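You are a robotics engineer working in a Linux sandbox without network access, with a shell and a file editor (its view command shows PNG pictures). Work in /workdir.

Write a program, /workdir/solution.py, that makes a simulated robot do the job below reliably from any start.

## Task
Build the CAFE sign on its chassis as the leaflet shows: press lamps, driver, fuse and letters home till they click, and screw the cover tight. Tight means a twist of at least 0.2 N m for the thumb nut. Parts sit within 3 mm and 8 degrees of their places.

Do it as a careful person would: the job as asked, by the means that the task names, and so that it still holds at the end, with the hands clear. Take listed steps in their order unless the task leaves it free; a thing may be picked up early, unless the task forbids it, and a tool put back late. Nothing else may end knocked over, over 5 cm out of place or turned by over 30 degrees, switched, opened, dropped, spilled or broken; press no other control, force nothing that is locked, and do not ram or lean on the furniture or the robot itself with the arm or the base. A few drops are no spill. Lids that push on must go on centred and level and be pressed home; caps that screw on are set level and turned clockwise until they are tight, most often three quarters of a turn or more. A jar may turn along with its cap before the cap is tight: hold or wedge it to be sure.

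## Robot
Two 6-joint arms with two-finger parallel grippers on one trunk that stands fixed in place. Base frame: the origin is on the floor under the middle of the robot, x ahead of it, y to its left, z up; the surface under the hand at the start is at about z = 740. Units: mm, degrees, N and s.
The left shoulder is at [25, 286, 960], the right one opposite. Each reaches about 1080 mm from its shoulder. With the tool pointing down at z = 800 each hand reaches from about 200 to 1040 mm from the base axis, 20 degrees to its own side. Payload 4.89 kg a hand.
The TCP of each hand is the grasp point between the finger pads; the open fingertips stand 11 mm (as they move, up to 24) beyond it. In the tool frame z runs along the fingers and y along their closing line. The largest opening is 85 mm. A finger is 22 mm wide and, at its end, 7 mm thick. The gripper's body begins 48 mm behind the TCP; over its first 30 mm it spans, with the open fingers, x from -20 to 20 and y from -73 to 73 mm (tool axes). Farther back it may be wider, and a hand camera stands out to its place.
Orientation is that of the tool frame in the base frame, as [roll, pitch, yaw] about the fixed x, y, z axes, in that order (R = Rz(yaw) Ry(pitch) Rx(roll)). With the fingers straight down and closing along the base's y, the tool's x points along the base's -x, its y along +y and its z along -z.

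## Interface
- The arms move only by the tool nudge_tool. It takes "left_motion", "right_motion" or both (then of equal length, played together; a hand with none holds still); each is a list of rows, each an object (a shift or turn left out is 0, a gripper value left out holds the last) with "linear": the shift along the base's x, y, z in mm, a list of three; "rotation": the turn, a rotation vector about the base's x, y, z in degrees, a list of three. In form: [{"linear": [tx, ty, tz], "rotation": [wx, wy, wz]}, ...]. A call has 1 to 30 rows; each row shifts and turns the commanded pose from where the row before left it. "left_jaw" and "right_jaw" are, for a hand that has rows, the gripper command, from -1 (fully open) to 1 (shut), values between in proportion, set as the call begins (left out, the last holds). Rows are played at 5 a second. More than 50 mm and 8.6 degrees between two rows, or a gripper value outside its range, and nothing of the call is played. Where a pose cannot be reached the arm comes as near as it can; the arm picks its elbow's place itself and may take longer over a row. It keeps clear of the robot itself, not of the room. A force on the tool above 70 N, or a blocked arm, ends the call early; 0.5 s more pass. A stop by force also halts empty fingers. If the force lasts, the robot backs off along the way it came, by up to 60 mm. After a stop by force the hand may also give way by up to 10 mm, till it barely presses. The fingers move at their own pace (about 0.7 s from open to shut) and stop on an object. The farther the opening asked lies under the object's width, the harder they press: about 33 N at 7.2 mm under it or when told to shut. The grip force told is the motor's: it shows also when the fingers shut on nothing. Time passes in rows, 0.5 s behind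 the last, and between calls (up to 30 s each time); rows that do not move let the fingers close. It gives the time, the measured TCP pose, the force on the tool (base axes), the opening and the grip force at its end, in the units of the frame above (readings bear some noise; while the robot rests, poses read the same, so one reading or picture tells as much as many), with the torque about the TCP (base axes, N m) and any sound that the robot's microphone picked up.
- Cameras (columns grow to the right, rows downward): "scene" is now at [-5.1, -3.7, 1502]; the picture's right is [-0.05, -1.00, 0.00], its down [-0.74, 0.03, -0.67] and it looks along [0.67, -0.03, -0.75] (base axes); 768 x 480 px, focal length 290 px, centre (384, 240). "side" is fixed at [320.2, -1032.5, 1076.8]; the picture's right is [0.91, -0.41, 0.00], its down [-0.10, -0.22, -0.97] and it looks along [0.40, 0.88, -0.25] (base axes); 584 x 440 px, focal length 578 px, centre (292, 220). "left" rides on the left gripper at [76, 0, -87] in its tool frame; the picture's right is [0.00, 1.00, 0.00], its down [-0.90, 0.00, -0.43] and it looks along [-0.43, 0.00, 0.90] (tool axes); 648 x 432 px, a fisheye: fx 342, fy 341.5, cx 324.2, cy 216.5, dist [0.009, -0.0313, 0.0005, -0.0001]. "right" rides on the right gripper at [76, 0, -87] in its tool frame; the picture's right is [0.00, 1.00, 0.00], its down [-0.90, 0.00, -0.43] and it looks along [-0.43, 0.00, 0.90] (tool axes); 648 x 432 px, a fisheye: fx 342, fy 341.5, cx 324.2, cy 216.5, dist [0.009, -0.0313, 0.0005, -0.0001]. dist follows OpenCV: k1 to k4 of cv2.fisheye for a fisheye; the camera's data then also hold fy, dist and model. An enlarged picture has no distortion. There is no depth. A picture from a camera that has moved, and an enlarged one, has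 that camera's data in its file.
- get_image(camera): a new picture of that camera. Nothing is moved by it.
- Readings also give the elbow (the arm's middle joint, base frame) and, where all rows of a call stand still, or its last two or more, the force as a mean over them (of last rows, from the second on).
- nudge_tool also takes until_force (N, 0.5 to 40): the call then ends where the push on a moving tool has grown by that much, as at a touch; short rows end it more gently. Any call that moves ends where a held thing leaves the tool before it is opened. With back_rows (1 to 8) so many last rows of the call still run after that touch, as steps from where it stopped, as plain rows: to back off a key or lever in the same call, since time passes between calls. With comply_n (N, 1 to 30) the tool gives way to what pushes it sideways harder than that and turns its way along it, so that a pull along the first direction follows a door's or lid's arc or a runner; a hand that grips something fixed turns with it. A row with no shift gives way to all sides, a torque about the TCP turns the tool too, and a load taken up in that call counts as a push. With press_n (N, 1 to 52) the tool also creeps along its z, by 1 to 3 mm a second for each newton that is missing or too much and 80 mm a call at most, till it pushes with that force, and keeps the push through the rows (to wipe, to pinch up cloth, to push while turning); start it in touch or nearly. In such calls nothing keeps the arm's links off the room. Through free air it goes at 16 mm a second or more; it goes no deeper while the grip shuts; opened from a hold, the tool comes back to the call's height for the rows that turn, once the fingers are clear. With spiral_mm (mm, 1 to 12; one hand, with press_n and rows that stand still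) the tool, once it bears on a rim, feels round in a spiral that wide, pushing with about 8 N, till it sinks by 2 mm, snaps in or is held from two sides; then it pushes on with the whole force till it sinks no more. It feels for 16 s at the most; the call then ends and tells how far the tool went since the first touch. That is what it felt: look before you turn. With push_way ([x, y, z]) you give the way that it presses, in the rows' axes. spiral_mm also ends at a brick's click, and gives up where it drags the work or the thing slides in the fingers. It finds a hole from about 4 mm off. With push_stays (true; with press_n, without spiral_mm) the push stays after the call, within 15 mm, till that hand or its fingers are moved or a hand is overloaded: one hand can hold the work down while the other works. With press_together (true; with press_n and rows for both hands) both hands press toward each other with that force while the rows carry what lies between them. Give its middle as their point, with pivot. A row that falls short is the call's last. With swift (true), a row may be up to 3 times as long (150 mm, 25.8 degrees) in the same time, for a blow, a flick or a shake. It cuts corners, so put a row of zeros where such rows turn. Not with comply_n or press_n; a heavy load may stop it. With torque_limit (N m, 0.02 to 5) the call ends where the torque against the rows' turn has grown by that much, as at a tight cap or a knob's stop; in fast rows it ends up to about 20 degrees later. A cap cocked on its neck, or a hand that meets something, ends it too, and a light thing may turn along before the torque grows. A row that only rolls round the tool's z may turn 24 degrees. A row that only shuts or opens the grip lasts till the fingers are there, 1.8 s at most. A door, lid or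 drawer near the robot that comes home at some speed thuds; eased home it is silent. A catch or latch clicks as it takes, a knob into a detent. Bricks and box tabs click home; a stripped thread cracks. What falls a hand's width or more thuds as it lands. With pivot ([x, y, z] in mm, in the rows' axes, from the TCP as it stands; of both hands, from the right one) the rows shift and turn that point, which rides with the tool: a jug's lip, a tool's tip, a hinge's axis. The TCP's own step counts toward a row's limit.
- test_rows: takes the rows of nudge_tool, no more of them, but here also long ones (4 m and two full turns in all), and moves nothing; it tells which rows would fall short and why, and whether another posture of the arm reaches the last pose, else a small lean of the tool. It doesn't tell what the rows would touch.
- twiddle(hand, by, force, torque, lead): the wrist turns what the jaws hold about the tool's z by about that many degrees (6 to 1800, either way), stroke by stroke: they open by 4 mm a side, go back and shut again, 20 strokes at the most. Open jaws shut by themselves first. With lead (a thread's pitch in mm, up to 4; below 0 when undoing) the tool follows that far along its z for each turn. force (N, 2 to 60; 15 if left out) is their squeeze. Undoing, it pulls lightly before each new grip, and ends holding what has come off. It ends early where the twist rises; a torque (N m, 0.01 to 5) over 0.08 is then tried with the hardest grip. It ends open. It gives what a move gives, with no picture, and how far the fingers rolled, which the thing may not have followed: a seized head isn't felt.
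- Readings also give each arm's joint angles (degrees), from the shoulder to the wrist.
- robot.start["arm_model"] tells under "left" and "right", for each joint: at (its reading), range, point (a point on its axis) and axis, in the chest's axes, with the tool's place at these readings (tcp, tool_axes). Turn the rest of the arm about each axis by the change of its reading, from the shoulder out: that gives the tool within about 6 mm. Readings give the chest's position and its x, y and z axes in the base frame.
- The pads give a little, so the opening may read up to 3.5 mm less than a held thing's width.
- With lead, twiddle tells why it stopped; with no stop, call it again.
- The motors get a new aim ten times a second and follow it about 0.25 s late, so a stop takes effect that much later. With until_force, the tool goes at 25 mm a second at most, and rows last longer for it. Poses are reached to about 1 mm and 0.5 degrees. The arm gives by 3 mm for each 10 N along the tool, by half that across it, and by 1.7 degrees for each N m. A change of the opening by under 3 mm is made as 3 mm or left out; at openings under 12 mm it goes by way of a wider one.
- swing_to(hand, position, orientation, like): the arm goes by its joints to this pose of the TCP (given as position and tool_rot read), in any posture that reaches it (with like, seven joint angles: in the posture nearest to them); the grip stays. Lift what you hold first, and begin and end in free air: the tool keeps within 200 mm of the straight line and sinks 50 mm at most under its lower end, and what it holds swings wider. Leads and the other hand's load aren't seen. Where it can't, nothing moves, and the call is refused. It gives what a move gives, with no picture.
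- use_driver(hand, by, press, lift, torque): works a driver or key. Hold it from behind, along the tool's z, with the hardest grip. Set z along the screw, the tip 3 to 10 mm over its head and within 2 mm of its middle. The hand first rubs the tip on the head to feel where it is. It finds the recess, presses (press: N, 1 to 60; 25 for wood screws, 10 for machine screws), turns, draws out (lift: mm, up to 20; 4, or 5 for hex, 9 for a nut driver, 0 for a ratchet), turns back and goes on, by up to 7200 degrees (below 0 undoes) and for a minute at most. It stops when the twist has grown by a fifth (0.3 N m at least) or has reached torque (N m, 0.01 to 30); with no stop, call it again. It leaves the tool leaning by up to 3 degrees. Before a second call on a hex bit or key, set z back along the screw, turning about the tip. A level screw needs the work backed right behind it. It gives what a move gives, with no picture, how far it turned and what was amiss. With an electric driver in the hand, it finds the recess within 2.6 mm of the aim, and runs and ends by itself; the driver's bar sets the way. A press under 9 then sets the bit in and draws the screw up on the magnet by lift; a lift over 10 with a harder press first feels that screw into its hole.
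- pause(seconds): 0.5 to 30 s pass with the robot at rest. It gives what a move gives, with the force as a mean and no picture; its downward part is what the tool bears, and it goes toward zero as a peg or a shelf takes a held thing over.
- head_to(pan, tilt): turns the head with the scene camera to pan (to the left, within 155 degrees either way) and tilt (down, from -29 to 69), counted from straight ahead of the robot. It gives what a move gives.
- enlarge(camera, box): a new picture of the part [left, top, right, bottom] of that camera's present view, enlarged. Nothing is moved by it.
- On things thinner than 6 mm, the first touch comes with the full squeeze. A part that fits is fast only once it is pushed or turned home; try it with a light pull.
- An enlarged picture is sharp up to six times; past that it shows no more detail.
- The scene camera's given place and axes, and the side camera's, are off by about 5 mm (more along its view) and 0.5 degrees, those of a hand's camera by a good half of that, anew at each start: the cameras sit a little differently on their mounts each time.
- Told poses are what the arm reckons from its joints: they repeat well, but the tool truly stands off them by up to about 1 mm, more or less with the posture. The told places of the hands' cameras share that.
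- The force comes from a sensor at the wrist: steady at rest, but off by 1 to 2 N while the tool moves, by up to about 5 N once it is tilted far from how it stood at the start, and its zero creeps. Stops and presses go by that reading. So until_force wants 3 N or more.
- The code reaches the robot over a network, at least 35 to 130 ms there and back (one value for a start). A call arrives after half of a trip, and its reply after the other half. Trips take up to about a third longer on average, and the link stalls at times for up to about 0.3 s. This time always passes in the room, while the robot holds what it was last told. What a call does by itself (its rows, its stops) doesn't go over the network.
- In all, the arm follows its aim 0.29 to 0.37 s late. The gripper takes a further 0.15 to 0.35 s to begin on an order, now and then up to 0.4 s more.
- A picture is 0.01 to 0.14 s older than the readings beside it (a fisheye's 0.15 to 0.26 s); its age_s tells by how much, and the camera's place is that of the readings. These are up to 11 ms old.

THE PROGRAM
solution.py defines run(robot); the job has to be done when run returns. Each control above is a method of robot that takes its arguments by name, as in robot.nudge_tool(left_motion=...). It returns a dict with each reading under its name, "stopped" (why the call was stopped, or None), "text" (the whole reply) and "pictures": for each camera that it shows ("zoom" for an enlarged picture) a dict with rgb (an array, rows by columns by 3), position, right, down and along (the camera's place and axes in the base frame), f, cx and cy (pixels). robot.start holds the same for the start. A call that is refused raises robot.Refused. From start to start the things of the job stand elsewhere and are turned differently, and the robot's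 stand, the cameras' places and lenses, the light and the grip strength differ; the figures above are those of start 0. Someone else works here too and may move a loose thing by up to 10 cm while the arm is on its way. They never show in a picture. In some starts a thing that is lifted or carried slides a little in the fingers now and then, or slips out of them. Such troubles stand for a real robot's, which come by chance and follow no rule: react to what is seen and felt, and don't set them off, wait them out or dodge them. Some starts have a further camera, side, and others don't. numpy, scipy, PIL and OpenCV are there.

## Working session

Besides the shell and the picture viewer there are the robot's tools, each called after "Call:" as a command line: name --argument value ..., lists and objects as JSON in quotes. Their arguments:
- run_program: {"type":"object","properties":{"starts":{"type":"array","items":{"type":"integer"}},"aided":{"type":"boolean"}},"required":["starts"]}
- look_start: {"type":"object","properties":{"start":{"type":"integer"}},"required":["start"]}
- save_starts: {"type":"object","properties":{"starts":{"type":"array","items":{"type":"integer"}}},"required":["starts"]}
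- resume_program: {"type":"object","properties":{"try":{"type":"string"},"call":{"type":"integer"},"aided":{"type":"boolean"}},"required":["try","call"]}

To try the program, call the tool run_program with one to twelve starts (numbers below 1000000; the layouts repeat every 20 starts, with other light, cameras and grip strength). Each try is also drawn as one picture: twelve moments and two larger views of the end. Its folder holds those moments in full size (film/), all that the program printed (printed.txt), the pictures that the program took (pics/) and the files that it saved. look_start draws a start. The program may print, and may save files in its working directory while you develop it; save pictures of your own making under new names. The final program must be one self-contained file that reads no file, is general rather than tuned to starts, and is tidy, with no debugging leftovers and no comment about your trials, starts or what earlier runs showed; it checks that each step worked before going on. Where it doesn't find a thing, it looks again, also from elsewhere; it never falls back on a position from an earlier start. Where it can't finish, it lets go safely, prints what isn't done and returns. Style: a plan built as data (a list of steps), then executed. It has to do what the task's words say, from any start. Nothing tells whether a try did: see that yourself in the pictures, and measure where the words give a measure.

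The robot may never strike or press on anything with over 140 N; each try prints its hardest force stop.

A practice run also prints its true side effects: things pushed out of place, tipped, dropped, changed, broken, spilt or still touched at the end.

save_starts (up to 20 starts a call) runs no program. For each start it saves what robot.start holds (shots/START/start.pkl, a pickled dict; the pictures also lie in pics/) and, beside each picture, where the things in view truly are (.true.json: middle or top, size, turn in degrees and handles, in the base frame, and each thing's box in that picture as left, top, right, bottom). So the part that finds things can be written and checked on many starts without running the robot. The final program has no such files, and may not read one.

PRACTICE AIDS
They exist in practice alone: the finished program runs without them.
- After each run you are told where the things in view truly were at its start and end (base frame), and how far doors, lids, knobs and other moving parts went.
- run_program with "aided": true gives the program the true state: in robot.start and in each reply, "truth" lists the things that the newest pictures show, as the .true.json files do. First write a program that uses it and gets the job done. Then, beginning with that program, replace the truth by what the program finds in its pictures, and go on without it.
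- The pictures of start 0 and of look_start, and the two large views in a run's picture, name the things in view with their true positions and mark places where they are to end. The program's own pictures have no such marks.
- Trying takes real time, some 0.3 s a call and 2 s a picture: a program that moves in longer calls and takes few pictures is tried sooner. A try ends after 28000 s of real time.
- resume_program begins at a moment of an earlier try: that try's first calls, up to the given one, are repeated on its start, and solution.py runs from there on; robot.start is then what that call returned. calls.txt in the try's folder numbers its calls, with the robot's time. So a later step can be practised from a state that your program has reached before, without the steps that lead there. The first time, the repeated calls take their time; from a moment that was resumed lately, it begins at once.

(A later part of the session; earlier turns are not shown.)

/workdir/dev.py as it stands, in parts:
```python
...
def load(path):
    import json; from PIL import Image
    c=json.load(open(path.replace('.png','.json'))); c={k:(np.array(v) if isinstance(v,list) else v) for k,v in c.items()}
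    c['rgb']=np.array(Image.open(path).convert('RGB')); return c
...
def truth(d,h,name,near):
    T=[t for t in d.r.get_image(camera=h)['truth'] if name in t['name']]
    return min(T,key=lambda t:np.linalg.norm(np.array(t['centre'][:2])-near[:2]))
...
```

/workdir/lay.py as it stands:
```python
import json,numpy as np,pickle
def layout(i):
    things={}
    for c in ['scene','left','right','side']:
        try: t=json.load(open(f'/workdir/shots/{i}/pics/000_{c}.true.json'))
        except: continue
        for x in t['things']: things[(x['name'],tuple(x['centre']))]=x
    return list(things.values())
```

```bash
cd /workdir; cat src/30_vision.py; cat dv.py; cat t1.py; cat build.sh
```

```text
# ---------------------------------------------------------------- vision

# The paints as they look when the table is balanced to its own entry.
PAINTS = {
    "table": (150, 105, 75), "white": (225, 222, 222), "grey": (160, 162, 170), "black": (38, 34, 33),
    "slate": (90, 102, 120), "red": (200, 48, 46), "yellow": (225, 170, 30), "green": (48, 135, 80),
    "blue": (55, 95, 195), "orange": (210, 110, 45), "lemon": (230, 210, 90), "brass": (165, 125, 40),
}
# Blends of red, green and blue in which a paint stands out from what lies around it.
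KEYS = {
    "white": (0.2, 0.3, 0.5), "grey": (-0.7, 0, 1), "black": (-0.33, -0.33, -0.33), "slate": (-1, 0, 0.3),
    "red": (1, -1, 0), "yellow": (0.5, 0.5, -1), "green": (-1, 0.7, 0), "blue": (-1, 0, 1),
    "orange": (1, 0, -1), "lemon": (0.5, 0.5, -1), "brass": (0.3, 0.7, -1),
}


class View:
    """An enlarged picture with its pinhole camera; `mount` corrects the camera's told pose."""

    def __init__(self, picture, mount=np.eye(4)):
        self.rgb = np.asarray(picture["rgb"], np.float32)
        self.focal, self.centre = picture["f"], np.array([picture["cx"], picture["cy"]]) - 0.5
        self.told = np.eye(4)
        axes = np.array([picture["right"], picture["down"], picture["along"]]).T
        self.told[:3, :3] = Rotation.from_matrix(axes).as_matrix()
        self.told[:3, 3] = picture["position"]
        self.pose = self.told @ mount

    @property
    def eye(self):
        return self.pose[:3, 3]

    def project(self, points, pose=None):
        local = apply(inverse(self.pose if pose is None else pose), points)
        return self.centre + self.focal * local[..., :2] / np.maximum(local[..., 2:], 1.0)

    def inside(self, pixels, margin=1.0):
        return np.all((pixels > margin) & (pixels < np.array(self.rgb.shape[1::-1]) - 1 - margin), axis=-1)

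    def sample(self, pixels):
        pixels = np.asarray(pixels, np.float32)
        return cv2.remap(self.rgb, pixels, None, cv2.INTER_LINEAR, borderMode=cv2.BORDER_REPLICATE)


def hidden(points, eye, body, grow, start=0.6):
    """Which points have one of the body's (solid, pose) pairs between them and the eye."""
    rays = eye - points
    rays /= np.linalg.norm(rays, axis=1)[:, None]
    blocked = np.zeros(len(points), bool)
    for solid, pose in body:
        back = inverse(pose)
        blocked |= solid.crossed(apply(back, points), rays @ back[:3, :3].T, grow, start)
    return blocked


@dataclass
class Edges:
    """Points of a model's outline, and the lines of a picture on which they were found."""
    view: View
    points: np.ndarray
    normals: np.ndarray
    offsets: np.ndarray
    scale: np.ndarray    # mm for each pixel
    sought: int

    def errors(self, pose, camera=None):
        pixels = self.view.project(apply(pose, self.points), camera)
        return (np.sum(pixels * self.normals, 1) - self.offsets) * self.scale


def outline_of(view, body, pose, screens, spacing):
    """The visible outline of the body, whose solids' poses are given relative to `pose`."""
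    placed = [(solid, pose @ offset) for solid, offset in body]
    rows = []
    for solid, at in placed:
        if not solid.traced:
            continue
        points, directions = solid.silhouette(apply(inverse(at), view.eye), spacing)
        points, directions = apply(at, points), directions @ at[:3, :3].T
        outward = np.cross(directions, view.eye - points)
        outward /= np.linalg.norm(outward, axis=1)[:, None]
        points = points + outward * solid.bevel
        others = [pair for pair in placed if pair[0] is not solid or pair[1] is not at]
        beyond = points + 0.8 * outward + [0, 0, 0.05]
        clear = ~hidden(beyond, view.eye, [o for o in others if o[0].z1 > o[0].z0], 0.0, start=2.0)
        clear &= ~hidden(beyond, view.eye, [o for o in others if o[0].colour == solid.colour], 0.0, start=-40.0)
        rows.append(np.c_[points, directions, np.tile(KEYS[solid.colour], (len(points), 1))][clear])
    rows = np.vstack(rows)
    rows = rows[view.inside(view.project(rows[:, :3]), 6) & ~hidden(rows[:, :3], view.eye, screens, 2.0, start=3.0)]
    return rows[:, :3], rows[:, 3:6], rows[:, 6:]


def trace(view, body, pose, reach, screens=(), spacing=1.5):
    """Finds the picture's edge within `reach` mm of each visible point of the body's outline."""
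    points, directions, keys = outline_of(view, body, pose, screens, spacing)
    if len(points) < 12:
        raise Trouble("too little of the thing is in view")
    pixels = view.project(points)
    along = view.project(points + 0.1 * directions) - pixels
    along /= np.linalg.norm(along, axis=1)[:, None] + 1e-9
    normals = np.c_[-along[:, 1], along[:, 0]]
    scale = apply(inverse(view.pose), points)[:, 2] / view.focal
    span = np.maximum(reach / scale, 2.5)
    steps = np.arange(-np.ceil(span.max()) - 3, np.ceil(span.max()) + 3.1, 0.5)
    lines = pixels[:, None] + steps[None, :, None] * normals[:, None]
    colours = sum(view.sample(lines + aside * along[:, None]) for aside in (-2, -1, 0, 1, 2)) / 5
    drop = -2 * ndimage.gaussian_filter1d(np.einsum("nsc,nc->ns", colours, keys), 1.6, axis=1, order=1)
    peaks = (drop > np.roll(drop, 1, 1)) & (drop >= np.roll(drop, -1, 1)) & (np.abs(steps) <= span[:, None])
    best = np.argmax(np.where(peaks, drop * np.exp(-(steps / span[:, None]) ** 2), 0), axis=1).clip(1, len(steps) - 2)
    rows = np.arange(len(points))
    left, top, right = (drop[rows, best + i] for i in (-1, 0, 1))
    found = peaks[rows, best] & (top > 2.5)
    place = steps[best] + 0.25 * (right - left) / np.maximum(2 * top - left - right, 1e-6)
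    offsets = np.sum(pixels * normals, 1) + place
    return Edges(view, apply(inverse(pose), points)[found], normals[found], offsets[found], scale[found], len(points))


def solve(errors, doubts, tolerance):
    """The changes, of about the given sizes, that best explain edges good to `tolerance` mm."""
    doubts = np.array(doubts, float)
    change = np.zeros(len(doubts))
    for _ in range(4):
        weights = 1 / np.sqrt(1 + (errors(change * doubts) / tolerance) ** 2) / (4 * tolerance)
        change = least_squares(lambda c: np.r_[errors(c * doubts) * weights, c], change, method="lm").x
    return change * doubts


def refine(view, body, guess, doubts, reaches, screens=(), spacing=1.5):
    """Fits a pose to the picture's edges. Gives it with the share of the outline that agrees."""
    pose = guess
    for reach in reaches:
        edges = trace(view, body, pose, reach, screens, spacing)
        start = pose
        pose = guess @ frame(*solve(lambda c: edges.errors(guess @ frame(*c)), doubts, reach / 5))
    limit = np.maximum(0.4, edges.scale)
    return pose, np.sum(np.abs(edges.errors(pose)) < limit) / edges.sought


import glob,json,pickle,time,sys
from core import *
from dev import load
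from lay import layout
from PIL import Image
I=np.eye(4)
def zooms(run): return sorted(glob.glob(f'/workdir/runs/{run}/pics/*zoom.png'))
def own(kind): return [(s,I) for s in kind.solids]
def toolof(view): # tool pose from told camera
    C=np.eye(4); C[:3,:3]=np.array([[0,1,0],[-.9033,0,-.429],[-.429,0,.9033]]).T; C[:3,3]=[76.5,0,-86.6]
    return view.told@inverse(C)
def hand(tool,w): return [(s,tool) for s in hand_solids(w)[4:]+hand_solids(w)[:1]]
def draw(view,items,screens=(),reach=1.0,img=None):
    im=np.ascontiguousarray(view.rgb.clip(0,255).astype(np.uint8)) if img is None else img
    for body,pose,scr in items:
        p,_,_=outline_of(view,body,pose,scr,1.5)
        for u in view.project(p): cv2.circle(im,(int(round(u[0]*16)),int(round(u[1]*16))),12,(255,0,255),-1,cv2.LINE_AA,4)
    return im
def save(ims,cols,scale=1,out='/workdir/v/a.png'):
    ims=[cv2.resize(np.asarray(i).clip(0,255).astype(np.uint8),None,fx=scale,fy=scale,interpolation=cv2.INTER_AREA) for i in ims]
    w=max(i.shape[1] for i in ims);h=max(i.shape[0] for i in ims)
    W=Image.new('RGB',(w*cols,h*((len(ims)+cols-1)//cols)))
    for j,i in enumerate(ims): W.paste(Image.fromarray(i),((j%cols)*w,(j//cols)*h))
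    W.save(out)
def six(T): return np.round(np.r_[T[:3,3],Rotation.from_matrix(T[:3,:3]).as_euler('xyz',degrees=True)[::-1]],2)
def calib(views,pose,body,reaches=(6,3,1.5,.8,.6),w=85):
    mount=I; guess=pose
    for reach in reaches:
        for v in views: v.pose=v.told@mount
        E=[trace(v,body,pose,reach,hand(toolof(v),w),2.0) for v in views]
        c=solve(lambda c:np.concatenate([e.errors(guess@frame(c[0],c[1],0,c[2]),e.view.told@frame(*c[3:])) for e in E]),[10,10,3,3,3,3,.4,.4,.4],reach/5)
        pose=guess@frame(c[0],c[1],0,c[2]); mount=frame(*c[3:])
    for v in views: v.pose=v.told@mount
    return pose,mount,E
from dv import *
np.set_printoptions(suppress=True,linewidth=150)
ims=[]
for s in (0,2,4,6,8,9,13,18):
    Z=zooms(f'009_start{s}'); ch=[t for t in layout(s) if 'chassis' in t['name']][0]
    views=[View(load(z)) for z in Z[3:6]]; t=time.time()
    pose,mount,E=calib(views,frame(*ch['centre'][:2],TABLE,ch['yaw']),own(CHASSIS))
    print(s,ch['centre'],ch['yaw'],six(pose)[:4],six(mount),[(len(e.points),e.sought,round(float(np.median(np.abs(e.errors(pose)))),2)) for e in E],round(time.time()-t,1))
    v=View(load(Z[6]),mount)
    for vv in views+[v]:
        p,q=refine(vv,own(CHASSIS),pose,[3,3,3,1,.3,.3],(1.5,.8,.6),hand(toolof(vv),85)); print('     ',six(inverse(pose)@p),round(q,2))
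    if s in(0,): ims+=[draw(v,[(own(CHASSIS),pose,hand(toolof(v),85))]) for v in (views[1],v)]
save(ims,2)
cd /workdir; cat src/*.py > ${1:-core.py}
```

```bash
cd /workdir; cat dev.py; cat solution.py; cat lay.py; cat mont.py
```

```text
import numpy as np, pickle
from scipy.spatial.transform import Rotation as Rot
def Rof(rpy): return Rot.from_euler('xyz',rpy,degrees=True).as_matrix()
DOWN=np.diag([-1.,1,-1])
def Rz(a): return Rot.from_euler('z',a,degrees=True).as_matrix()
def Ry(a): return Rot.from_euler('y',a,degrees=True).as_matrix()
def Rx(a): return Rot.from_euler('x',a,degrees=True).as_matrix()
class D:
    def __init__(s,robot):
        s.r=robot; s.last=robot.start; s.n=0
        if 'left_position' not in s.last: s.last=robot.pause(seconds=0.5)
        s.cmd={h:s.pose(h) for h in ('left','right')}
    def pose(s,h): return np.array(s.last[h+'_position']),Rof(s.last[h+'_tool_rot'])
    def show(s,h,tag=''):
        l=s.last
        print(tag,'t',l['clock'],l[h+'_position'],l[h+'_tool_rot'],'F',l[h+'_ft_force'],'T',l[h+'_ft_torque'],'w',l[h+'_gripper_width'],l[h+'_gripper_force'],'stop',l['stopped'],{k:v for k,v in l.items() if not k.startswith(('left_','right_','chest','head','pictures','text','clock','stopped','truth','left joints','right joints','stops so'))})
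    def rows(s,h,rows,jaw=None,**k):
        a={h+'_motion':rows}
        if jaw is not None: a[h+'_jaw']=jaw
        s.last=s.r.nudge_tool(**a,**k)
        if s.last['stopped'] or k: s.cmd[h]=s.pose(h)
        else:
            p,R=s.cmd[h]
            for r in rows: p=p+r.get('linear',np.zeros(3)); R=Rot.from_rotvec(r.get('rotation',np.zeros(3)),degrees=True).as_matrix()@R
            s.cmd[h]=(p,R)
        return s.last
    def go(s,h,p,R=None,jaw=None,step=40,**k):
        p0,R0=s.cmd[h]
        if R is None: R=R0
        d=np.array(p)-p0; w=Rot.from_matrix(R@R0.T).as_rotvec(degrees=True)
        n=int(max(1,np.ceil(np.linalg.norm(d)/step),np.ceil(np.linalg.norm(w)/8)))
        while n>0:
            m=min(n,30)
            s.rows(h,[{'linear':list(d/n),'rotation':list(w/n)}]*m,jaw,**k)
            d=d*(1-m/n); w=w*(1-m/n); n-=m
        return s.last
    def jaw(s,h,w):
        return s.rows(h,[{'linear':[0,0,0]}],float(np.clip(1-2*w/85,-1,1)))
    def pic(s,c,box=None):
        r=s.r.get_image(camera=c) if box is None else s.r.enlarge(camera=c,box=[int(x) for x in box])
        return r['pictures'][c if box is None else 'zoom']
def project(c,P):
    P=np.atleast_2d(np.array(P,float))-c['position']
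    x,y,z=P@np.array(c['right']),P@np.array(c['down']),P@np.array(c['along'])
    if c.get('model')=='fisheye':
        r=np.hypot(x,y)+1e-9; t=np.arctan2(r,z); k=c['dist']
        td=t*(1+k[0]*t**2+k[1]*t**4+k[2]*t**6+k[3]*t**8)
        return np.c_[c['cx']+c['f']*td*x/r,c['cy']+c['fy']*td*y/r]
    return np.c_[c['cx']+c['f']*x/z,c['cy']+c['f']*y/z]
def handcam(d,h):
    p,R=d.pose(h)
    return dict(position=p+R@[76.5,0,-86.6],right=R@[0,1,0],down=R@[-.9033,0,-.429],along=R@[-.429,0,.9033],f=342,fy=341.5,cx=324.2,cy=216.5,dist=[0.009,-0.0313,0.0005,-0.0001],model='fisheye')
def zoom(d,h,P,rad):
    c=handcam(d,h); uv=project(c,P)[0]; s=max(54,342*rad/np.linalg.norm(np.array(P)-c['position']))
    u=np.clip(uv[0],s,648-s); v=np.clip(uv[1],min(s,216),max(432-s,216))
    return d.pic(h,[u-s,max(0,v-s),u+s,min(432,v+s)])
def load(path):
    import json; from PIL import Image
    c=json.load(open(path.replace('.png','.json'))); c={k:(np.array(v) if isinstance(v,list) else v) for k,v in c.items()}
    c['rgb']=np.array(Image.open(path).convert('RGB')); return c
def ortho(c,z,x0,x1,y0,y1,s=1.0):
    import cv2
    xs=np.arange(x1,x0,-s); ys=np.arange(y1,y0,-s)
    X,Y=np.meshgrid(xs,ys,indexing='ij'); uv=project(c,np.c_[X.ravel(),Y.ravel(),np.full(X.size,z)]).reshape(*X.shape,2).astype(np.float32)
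    return cv2.remap(c['rgb'],uv[...,0]-.5,uv[...,1]-.5,cv2.INTER_LINEAR)

def expid():
    import os
    for k in range(100):
        try: os.mkdir(f'/workdir/lock/{k}'); return k
        except FileExistsError: pass
def truth(d,h,name,near):
    T=[t for t in d.r.get_image(camera=h)['truth'] if name in t['name']]
    return min(T,key=lambda t:np.linalg.norm(np.array(t['centre'][:2])-near[:2]))
def tip(w): return 10.5+np.sqrt(57.5**2-(37-(85.4-w)/2)**2)-44
def pick(d,h,name,xy,dyaw,w,ztip,yaw=None):
    R=d.cmd[h][1]
    d.go(h,[xy[0],xy[1],860],None if yaw is None else Rz(yaw)@DOWN,jaw=max(-1,1-2*(w+20)/85))
    if yaw is None:
        t=truth(d,h,name,np.array(xy)); xy=t['centre']; R=Rz(t['yaw']+dyaw)@DOWN
        d.go(h,[xy[0],xy[1],860],R)
    d.go(h,[xy[0],xy[1],740+ztip+tip(w)]); d.jaw(h,0); d.show(h,'grip '+name)
    d.go(h,[xy[0],xy[1],860]); zoom(d,h,d.cmd[h][0]-[0,0,18],max(35,w*.8))
import sys,time,json; sys.path.insert(0,'/workdir')
from dev import *
def run(robot):
    d=D(robot)
    json.dump(robot.start['truth'],open('truth.json','w'))
    d.go('left',[380,380,1150],DOWN); d.go('right',[380,-380,1150],DOWN)
    robot.head_to(pan=0,tilt=45)
    c=d.pic('scene')
    for y0,y1 in ((800,250),(330,-230),(-150,-750)):
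        uv=project(c,[[x,y,740] for x in (470,1120) for y in (y0,y1)])
        d.pic('scene',[max(0,uv[:,0].min()),uv[:,1].min(),min(768,uv[:,0].max()),uv[:,1].max()])
    ch=[t for t in robot.start['truth'] if 'chassis' in t['name']][0]
    h='left' if ch['centre'][1]>0 else 'right'
    P=np.array([min(ch['centre'][0],780),ch['centre'][1],900])
    for yaw in (-80,0,80):
        d.go(h,P,Rz(yaw)@DOWN); d.rows(h,[{'linear':[0,0,0]}]); d.pic(h,[74,0,574,432])
    d.pic(h)
    d.pic(h,[174,66,474,366])
    if abs(ch['centre'][1]+122)<2 and abs(ch['centre'][0]-744)<2:
        s=robot.start['pictures']['side']
        d.go(h,[600,-300,900],Rz(65)@DOWN); u,v=project(s,[600,-300,990])[0]; d.pic('side',[u-130,max(0,v-100),u+130,v+100])
        d.go(h,[600,-300,900],Rz(-25)@DOWN); d.pic('side',[u-130,max(0,v-100),u+130,v+100])
        d.jaw(h,24);  d.pic('side',[u-130,max(0,v-100),u+130,v+100])
        d.go(h,[600,-300,900],Rz(65)@DOWN); d.pic('side',[u-130,max(0,v-100),u+130,v+100])
        for P in ([754,-588,750],[628,-171,748],[665,-400,750]):
            u,v=project(s,P)[0]; d.pic('side',[u-48,v-36,u+48,v+36])
import json,numpy as np,pickle
def layout(i):
    things={}
    for c in ['scene','left','right','side']:
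        try: t=json.load(open(f'/workdir/shots/{i}/pics/000_{c}.true.json'))
        except: continue
        for x in t['things']: things[(x['name'],tuple(x['centre']))]=x
    return list(things.values())
import sys
from PIL import Image
def mont(files,cols,out='v/a.png',scale=1):
    ims=[Image.open(f).convert('RGB') for f in files]
    ims=[i.resize((int(i.width*scale),int(i.height*scale)),Image.LANCZOS) for i in ims] if scale!=1 else ims
    w=max(i.width for i in ims);h=max(i.height for i in ims)
    W=Image.new('RGB',(w*cols,h*((len(ims)+cols-1)//cols)))
    for j,i in enumerate(ims): W.paste(i,((j%cols)*w,(j//cols)*h))
    W.save(out)
if __name__=='__main__': mont(sys.argv[3:],int(sys.argv[1]),scale=float(sys.argv[2]))
```

```bash
cd /workdir; ls runs/009_start0/pics; python mont.py 2 1 runs/009_start0/pics/*scene.png $(ls runs/009_start0/pics/*zoom.png | head -3); cp v/a.png v/b.png; python mont.py 2 1 $(ls runs/009_start0/pics/*zoom.png | sed -n 4,7p)
```

```text
000_left.json
000_left.png
000_right.json
000_right.png
000_scene.json
000_scene.png
000_side.json
000_side.png
005_scene.json
005_scene.png
006_zoom.json
006_zoom.png
007_zoom.json
007_zoom.png
008_zoom.json
008_zoom.png
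011_zoom.json
011_zoom.png
015_zoom.json
015_zoom.png
018_zoom.json
018_zoom.png
019_right.json
019_right.png
021_zoom.json
021_zoom.png
023_zoom.json
023_zoom.png
026_zoom.json
026_zoom.png
028_zoom.json
028_zoom.png
031_zoom.json
031_zoom.png
032_zoom.json
032_zoom.png
033_zoom.json
033_zoom.png
034_zoom.json
034_zoom.png
```

View /workdir/v/b.png

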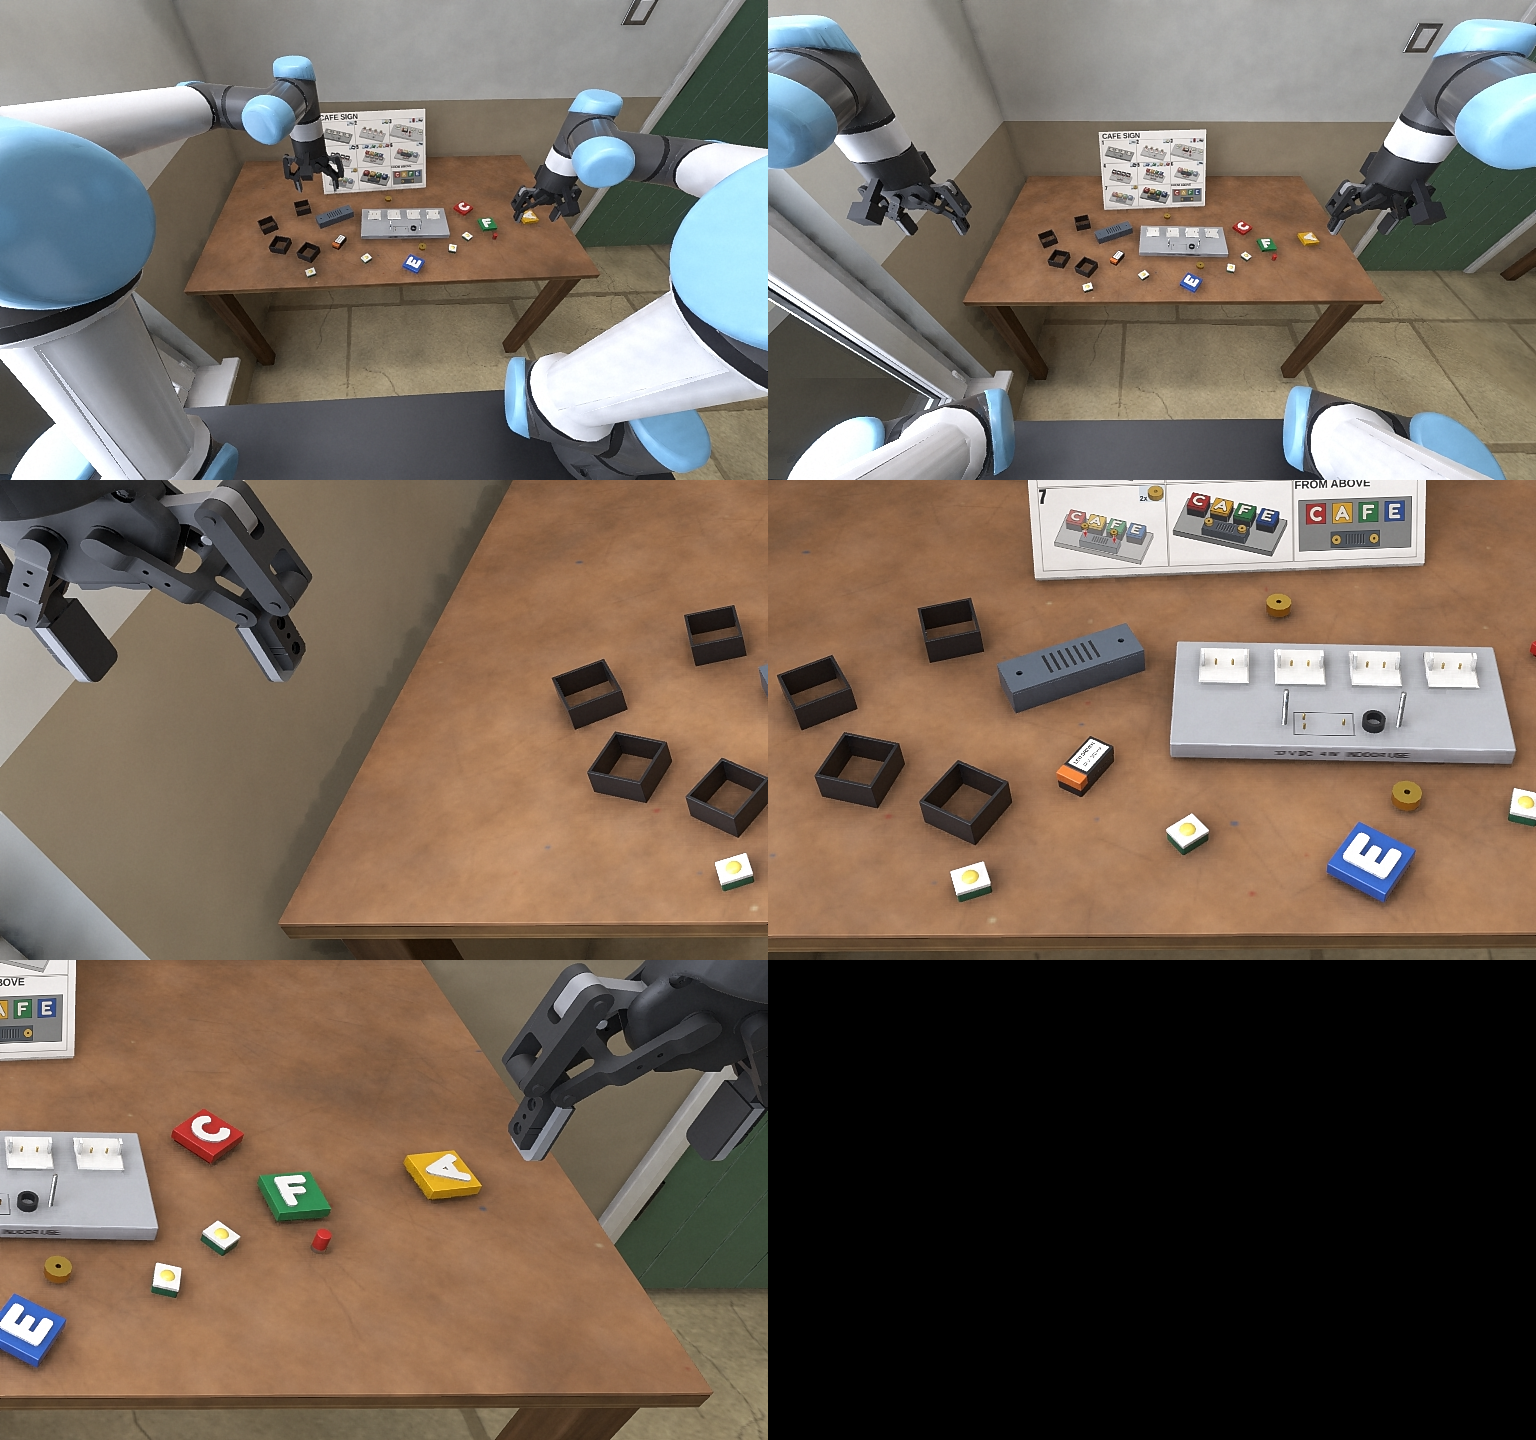

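View /workdir/v/a.png

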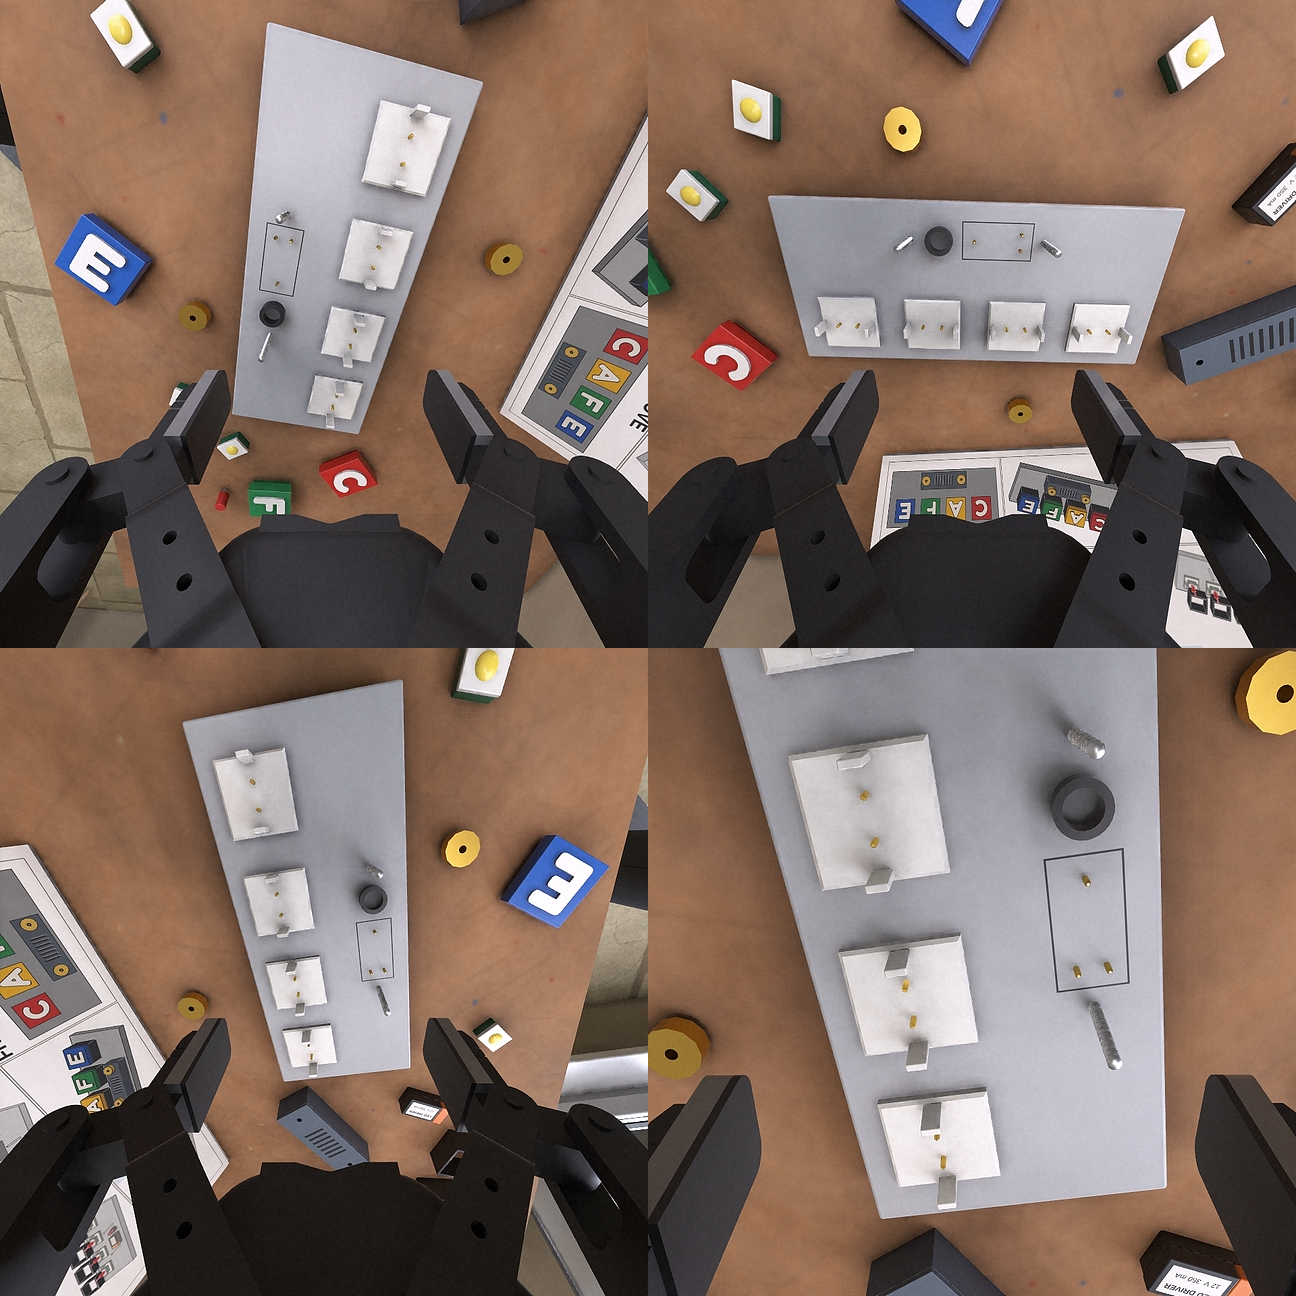

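```bash
cd /workdir; sh build.sh; python t1.py; cat runs/009_start0/pics/011_zoom.json; echo; cat runs/009_start0/pics/015_zoom.json; echo; cat runs/009_start0/calls.txt | head -40
```

```text
0 [744.0, -122.0, 772.0] -92.0 [ 743.29 -121.4   740.    -91.77] [-0.45 -0.98 -2.16 -0.01 -0.08 -0.23] [(627, 627, 0.18), (653, 653, 0.31), (648, 648, 0.52)] 1.4
      [-0.32 -0.15 -0.41  0.05 -0.28 -0.3 ] 0.89
      [-0.2   0.04 -0.55  0.03  0.05 -0.08] 0.89
      [ 0.26 -0.53 -0.2   0.04  0.26 -0.09] 0.9
      [-0.23 -0.35 -0.63  0.12  0.25 -0.02] 0.75
2 [788.0, -105.0, 772.0] -90.0 [ 787.62 -104.52  740.    -90.17] [ 0.28 -1.82 -2.93 -0.03 -0.24 -0.38] [(645, 645, 0.18), (636, 636, 0.41), (648, 648, 0.58)] 1.4
      [-0.24  0.01 -0.26 -0.07 -0.19 -0.08] 0.89
      [-0.36  0.2  -0.08 -0.05  0.02 -0.1 ] 0.84
      [ 0.22 -0.54 -0.11 -0.07  0.15  0.05] 0.89
      [ 0.08 -0.4  -0.42 -0.07  0.12  0.1 ] 0.75
4 [777.0, 89.0, 772.0] -81.0 [776.64  89.1  740.   -80.65] [-0.76 -0.92  0.78 -0.01 -0.05 -0.28] [(645, 645, 0.26), (638, 638, 0.39), (609, 609, 0.57)] 1.3
      [-0.45  0.04 -0.25  0.14 -0.27 -0.19] 0.86
      [-0.12 -0.43  0.14  0.11 -0.03 -0.12] 0.88
      [ 0.09 -0.66  0.03  0.04  0.04 -0.1 ] 0.89
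      [-0.87  0.07 -1.83  0.31  0.39 -0.09] 0.79
6 [880.0, 15.0, 772.0] -82.0 [881.58  14.77 740.   -82.1 ] [ 0.75 -0.17 -2.42  0.04  0.11 -0.25] [(597, 597, 0.56), (554, 555, 0.53), (617, 617, 0.67)] 1.3
      [-0.16 -0.25 -0.35 -0.01 -0.03 -0.57] 0.89
      [ 0.09  0.75 -1.   -0.08 -0.03 -0.02] 0.77
      [ 0.33  0.9  -0.74 -0.3  -0.07 -0.33] 0.88
      [ 0.64  1.28  0.18 -0.27 -0.33  0.05] 0.85
8 [748.0, -66.0, 772.0] -91.0 [748.59 -67.28 740.   -90.83] [-0.58 -2.21 -0.25  0.05 -0.02  0.11] [(634, 634, 0.15), (660, 660, 0.2), (648, 648, 0.13)] 1.4
      [-0.07 -0.12 -0.02 -0.04 -0.1  -0.1 ] 0.89
      [ 0.02  0.28 -0.06 -0.01  0.02 -0.21] 0.89
      [ 0.16 -0.01 -0.13 -0.01  0.08  0.01] 0.88
      [-0.25  0.18 -0.25 -0.01 -0.02  0.1 ] 0.75
9 [881.0, 128.0, 772.0] 77.0 [881.84 127.86 740.    77.08] [-0.25 -0.43  2.04  0.08  0.21  0.09] [(593, 593, 0.33), (548, 550, 1.37), (601, 601, 0.6)] 1.3
      [-0.31  0.12  0.76  0.11  0.03  0.23] 0.86
      [ 0.35 -0.46 -0.26 -0.28 -0.14 -0.06] 0.39
      [-0.04 -0.52  0.13  0.07 -0.04  0.15] 0.83
      [ 0.53 -0.6   0.39  0.09 -0.    0.05] 0.98
13 [706.0, 79.0, 772.0] -72.0 [706.92  80.27 740.   -72.08] [-1.08  3.05 -2.47 -0.08 -0.25  0.27] [(647, 647, 0.14), (630, 630, 0.1), (603, 603, 0.61)] 1.3
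      [-0.05  0.09 -0.2   0.01 -0.03 -0.02] 0.85
      [-0.33 -0.08  0.35  0.   -0.02 -0.17] 0.88
      [-0.02 -0.49  0.2  -0.07  0.1  -0.16] 0.88
      [-1.05  0.21 -1.59  0.19  0.33 -0.27] 0.78
18 [768.0, -148.0, 772.0] 84.0 [ 768.81 -149.77  740.     83.59] [-0.17 -0.73 -5.62 -0.02  0.02 -0.  ] [(609, 609, 0.12), (634, 634, 0.4), (645, 645, 0.16)] 1.4
      [-0.37 -0.03 -0.23 -0.04  0.   -0.08] 0.84
      [-0.14 -0.56 -0.38 -0.09 -0.01  0.28] 0.89
      [-0.08 -0.06 -0.28 -0.02  0.15  0.14] 0.89
      [ 0.1  -0.26 -0.67 -0.05  0.2   0.11] 0.75
{"position": [730.1, -47.0, 987.2], "right": [0.9844, 0.1764, -0.0053], "down": [0.1615, -0.8878, 0.4311], "along": [0.0712, -0.4253, -0.9023], "f": 282.8, "cx": 324.3, "cy": 324.9, "age_s": 0.172}
{"position": [666.8, -121.9, 987.0], "right": [0.0012, 1.0, -0.0025], "down": [0.9027, 0.0, 0.4303], "along": [0.4303, -0.0029, -0.9027], "f": 282.8, "cx": 324.3, "cy": 324.9, "age_s": 0.183}
1 2.8 s nudge_tool
2 4.8 s nudge_tool
3 6.0 s head_to
4 6.1 s get_image
5 6.3 s enlarge
6 6.4 s enlarge
7 6.6 s enlarge
8 9.9 s nudge_tool
9 10.9 s nudge_tool
10 11.0 s enlarge
11 13.8 s nudge_tool
12 14.7 s nudge_tool
13 14.8 s enlarge
14 17.6 s nudge_tool
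15 18.5 s nudge_tool
16 18.7 s enlarge
17 18.8 s get_image
18 19.0 s enlarge
19 21.0 s nudge_tool
20 21.1 s enlarge
21 24.3 s nudge_tool
22 24.4 s enlarge
23 26.4 s nudge_tool
24 26.5 s enlarge
25 29.7 s nudge_tool
26 29.8 s enlarge
27 30.0 s enlarge
28 30.2 s enlarge
29 30.4 s enlarge
```

```bash
cd /workdir; cat > t2.py <<'E'
from dv import *
import json
np.set_printoptions(suppress=True,linewidth=150,precision=2)
print(json.load(open('runs/009_start0/truth.json')))
for s in range(20):
    L=layout(s); print(s,len(L),[ (t['name'],t['centre'][2]) for t in L if 'chassis' in t['name']])
E
python t2.py; python -c "
import pickle;s=pickle.load(open('/workdir/shots/0/start.pkl','rb'));print(s.keys());print(s['arm_model']);print(s['text'][:1500])"
```

```text
[{'name': 'sign chassis', 'centre': [744.0, -122.0, 772.0], 'size': [310.0, 138.0, 64.0], 'yaw': -92.0, 'tilt': 0, 'foot_top_z': [740.0, 804.0]}, {'name': 'driver cover', 'centre': [788.0, 132.0, 754.0], 'size': [134.0, 44.0, 28.0], 'yaw': -64.0, 'tilt': 0, 'foot_top_z': [740.0, 768.0]}, {'name': 'letter collar', 'centre': [657.0, 307.0, 754.0], 'size': [54.0, 54.0, 28.0], 'yaw': -15.0, 'tilt': 0, 'foot_top_z': [740.0, 768.0]}, {'name': 'letter collar', 'centre': [754.0, 369.0, 754.0], 'size': [54.0, 54.0, 28.0], 'yaw': -148.0, 'tilt': 0, 'foot_top_z': [740.0, 768.0]}, {'name': 'letter collar', 'centre': [619.0, 208.0, 754.0], 'size': [54.0, 54.0, 28.0], 'yaw': -118.0, 'tilt': 0, 'foot_top_z': [740.0, 768.0]}, {'name': 'letter collar', 'centre': [843.0, 258.0, 754.0], 'size': [54.0, 54.0, 28.0], 'yaw': 18.0, 'tilt': 0, 'foot_top_z': [740.0, 768.0]}, {'name': 'lamp module', 'centre': [589.0, 18.0, 748.0], 'size': [28.0, 24.0, 16.0], 'yaw': 128.0, 'tilt': 0, 'foot_top_z': [740.0, 756.0]}, {'name': 'letter face', 'centre':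 [814.0, -357.0, 750.0], 'size': [54.0, 54.0, 20.0], 'yaw': -50.0, 'tilt': 0, 'foot_top_z': [740.0, 760.0]}, {'name': 'lamp module', 'centre': [618.0, -274.0, 748.0], 'size': [28.0, 24.0, 16.0], 'yaw': 163.0, 'tilt': 0, 'foot_top_z': [740.0, 756.0]}, {'name': 'letter face', 'centre': [754.0, -588.0, 750.0], 'size': [54.0, 54.0, 20.0], 'yaw': 8.0, 'tilt': 0, 'foot_top_z': [740.0, 760.0]}, {'name': 'lamp module', 'centre': [541.0, 194.0, 748.0], 'size': [28.0, 24.0, 16.0], 'yaw': 112.0, 'tilt': 0, 'foot_top_z': [740.0, 756.0]}, {'name': 'letter face', 'centre': [724.0, -424.0, 750.0], 'size': [54.0, 54.0, 20.0], 'yaw': -84.0, 'tilt': 0, 'foot_top_z': [740.0, 760.0]}, {'name': 'lamp module', 'centre': [671.0, -338.0, 748.0], 'size': [28.0, 24.0, 16.0], 'yaw': 38.0, 'tilt': 0, 'foot_top_z': [740.0, 756.0]}, {'name': 'letter face', 'centre': [557.0, -134.0, 750.0], 'size': [54.0, 54.0, 20.0], 'yaw': -34.0, 'tilt': 0, 'foot_top_z': [740.0, 760.0]}, {'name': 'lamp driver', 'centre': [664.0, 109.0, 749.0], 'size': [52.0, 26.0, 19.0], 'yaw': -31.0, 'tilt': 0, 'foot_top_z': [740.0, 759.0]}, {'name': 'fuse cartridge', 'centre': [662.0, -433.0, 751.0], 'size': [14.0, 14.0, 23.0], 'yaw': 66.0, 'tilt': 0, 'foot_top_z': [740.0, 763.0]}]
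0 16 [('sign chassis', 772.0)]
1 16 [('sign chassis', 772.0)]
2 16 [('sign chassis', 772.0)]
3 16 [('sign chassis', 772.0)]
4 16 [('sign chassis', 772.0)]
5 16 [('sign chassis', 772.0)]
6 16 [('sign chassis', 772.0)]
7 16 [('sign chassis', 772.0)]
8 16 [('sign chassis', 772.0)]
9 16 [('sign chassis', 772.0)]
10 16 [('sign chassis', 772.0)]
11 16 [('sign chassis', 772.0)]
12 16 [('sign chassis', 772.0)]
13 16 [('sign chassis', 772.0)]
14 16 [('sign chassis', 772.0)]
15 16 [('sign chassis', 772.0)]
16 16 [('sign chassis', 772.0)]
17 16 [('sign chassis', 772.0)]
18 16 [('sign chassis', 772.0)]
19 16 [('sign chassis', 772.0)]
dict_keys(['stopped', 'text', 'clock', 'left_position', 'left_tool_rot', 'left_ft_force', 'left_ft_torque', 'left_gripper_width', 'left_gripper_force', 'left_joint angles', 'left_elbow', 'right_position', 'right_tool_rot', 'right_ft_force', 'right_ft_torque', 'right_gripper_width', 'right_gripper_force', 'right_joint angles', 'right_elbow', 'chest position', 'chest axes', 'head pan, tilt', 'pictures', 'arm_model'])
{'left': {'at': [14.48, 18.8, 0.0, 86.26, 105.06, 90.03, 14.48], 'range': [[-170.0, 170.0], [-95.0, 112.0], [0.0, 0.0], [2.0, 164.0], [-66.0, 273.0], [-170.0, 170.0], [-175.0, 175.0]], 'point': [[60.0, 420.0, 0.0], [25.5, 286.4, 0.0], [25.5, 286.4, 0.0], [190.9, 379.0, 402.3], [557.4, 284.3, 300.4], [525.6, 161.3, 300.4], [622.4, 136.4, 200.4]], 'axis': [[0.0, 0.0, -1.0], [0.2501, 0.9682, 0.0], [0.0, 0.0, 0.0], [0.2501, 0.9682, 0.0], [-0.2501, -0.9682, 0.0], [0.9682, -0.2501, 0.0], [-0.0001, -0.0005, 1.0]], 'slides': [False, False, False, False, False, False, False], 'tcp': [622.4, 136.4, 58.4], 'tool_axes': [[-1.0, 0.0001, -0.0001], [0.0001, 1.0, 0.0005], [0.0001, 0.0005, -1.0]]}, 'right': {'at': [-17.39, -4.71, 0.0, 117.23, 112.53, 90.0, -17.4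], 'range': [[-170.0, 170.0], [-95.0, 112.0], [0.0, 0.0], [2.0, 164.0], [-66.0, 273.0], [-170.0, 170.0], [-175.0, 175.0]], 'point': [[60.0, -420.0, 0.0], [101.2, -288.3, 0.0], [101.2, -288.3, 0.0], [28.8, -402.9, 423.6], [374.4, -511.1, 273.4], [412.3, -389.9, 273.4], [507.8, -419.8, 173.4]], 'axis': [[0.0, 0.0, 1.0], [0.2988, 0.9543, 0.0], [0.0, 0.0, 0.0], [0.2988, 0.9543, 0.0], [-0.2988, -0.9543, 0.0], [-0.9543, 0.2988, -0.0001], [0.0001, -0.0001, -1.0]], 'slides': [False, False, False, False, False, False, False], 'tcp': [507.8, -419.8, 31.4], 'tool_axes': [[-1.0, -0.0002, -0.0001], [-0.0002, 1.0, -0.0001], [0.0001, -0.0001, -1.0]]}}
clock: 0.0
left_position: [622.5, 136.7, 1018.4]
left_tool_rot: [180.0, 0.0, 180.0]
left_ft_force: [0.0, 0.0, 0.0]
left_ft_torque: [0.0, 0.0, 0.0]
left_gripper_width: 85.1
left_gripper_force: 0.1
left_joint angles: [14.5, 18.8, 0.0, 86.3, 105.1, 90.0, 14.5]
left_elbow: [191.2, 379.2, 1362.1]
right_position: [507.9, -419.6, 991.3]
right_tool_rot: [180.0, 0.0, -180.0]
right_ft_force: [0.0, 0.0, 0.0]
right_ft_torque: [0.0, 0.0, 0.0]
right_gripper_width: 85.1
right_gripper_force: 0.0
right_joint angles: [-17.4, -4.7, 0.0, 117.2, 112.5, 90.0, -17.4]
right_elbow: [29.0, -403.0, 1384.0]
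chest position: [-0.1, 0.3, 959.9]
chest axes: [[1.0, 0.0004, 0.0], [-0.0004, 1.0, 0.0], [0.0, 0.0, 1.0]]
head pan, tilt: [-2.7, 48.2]
```

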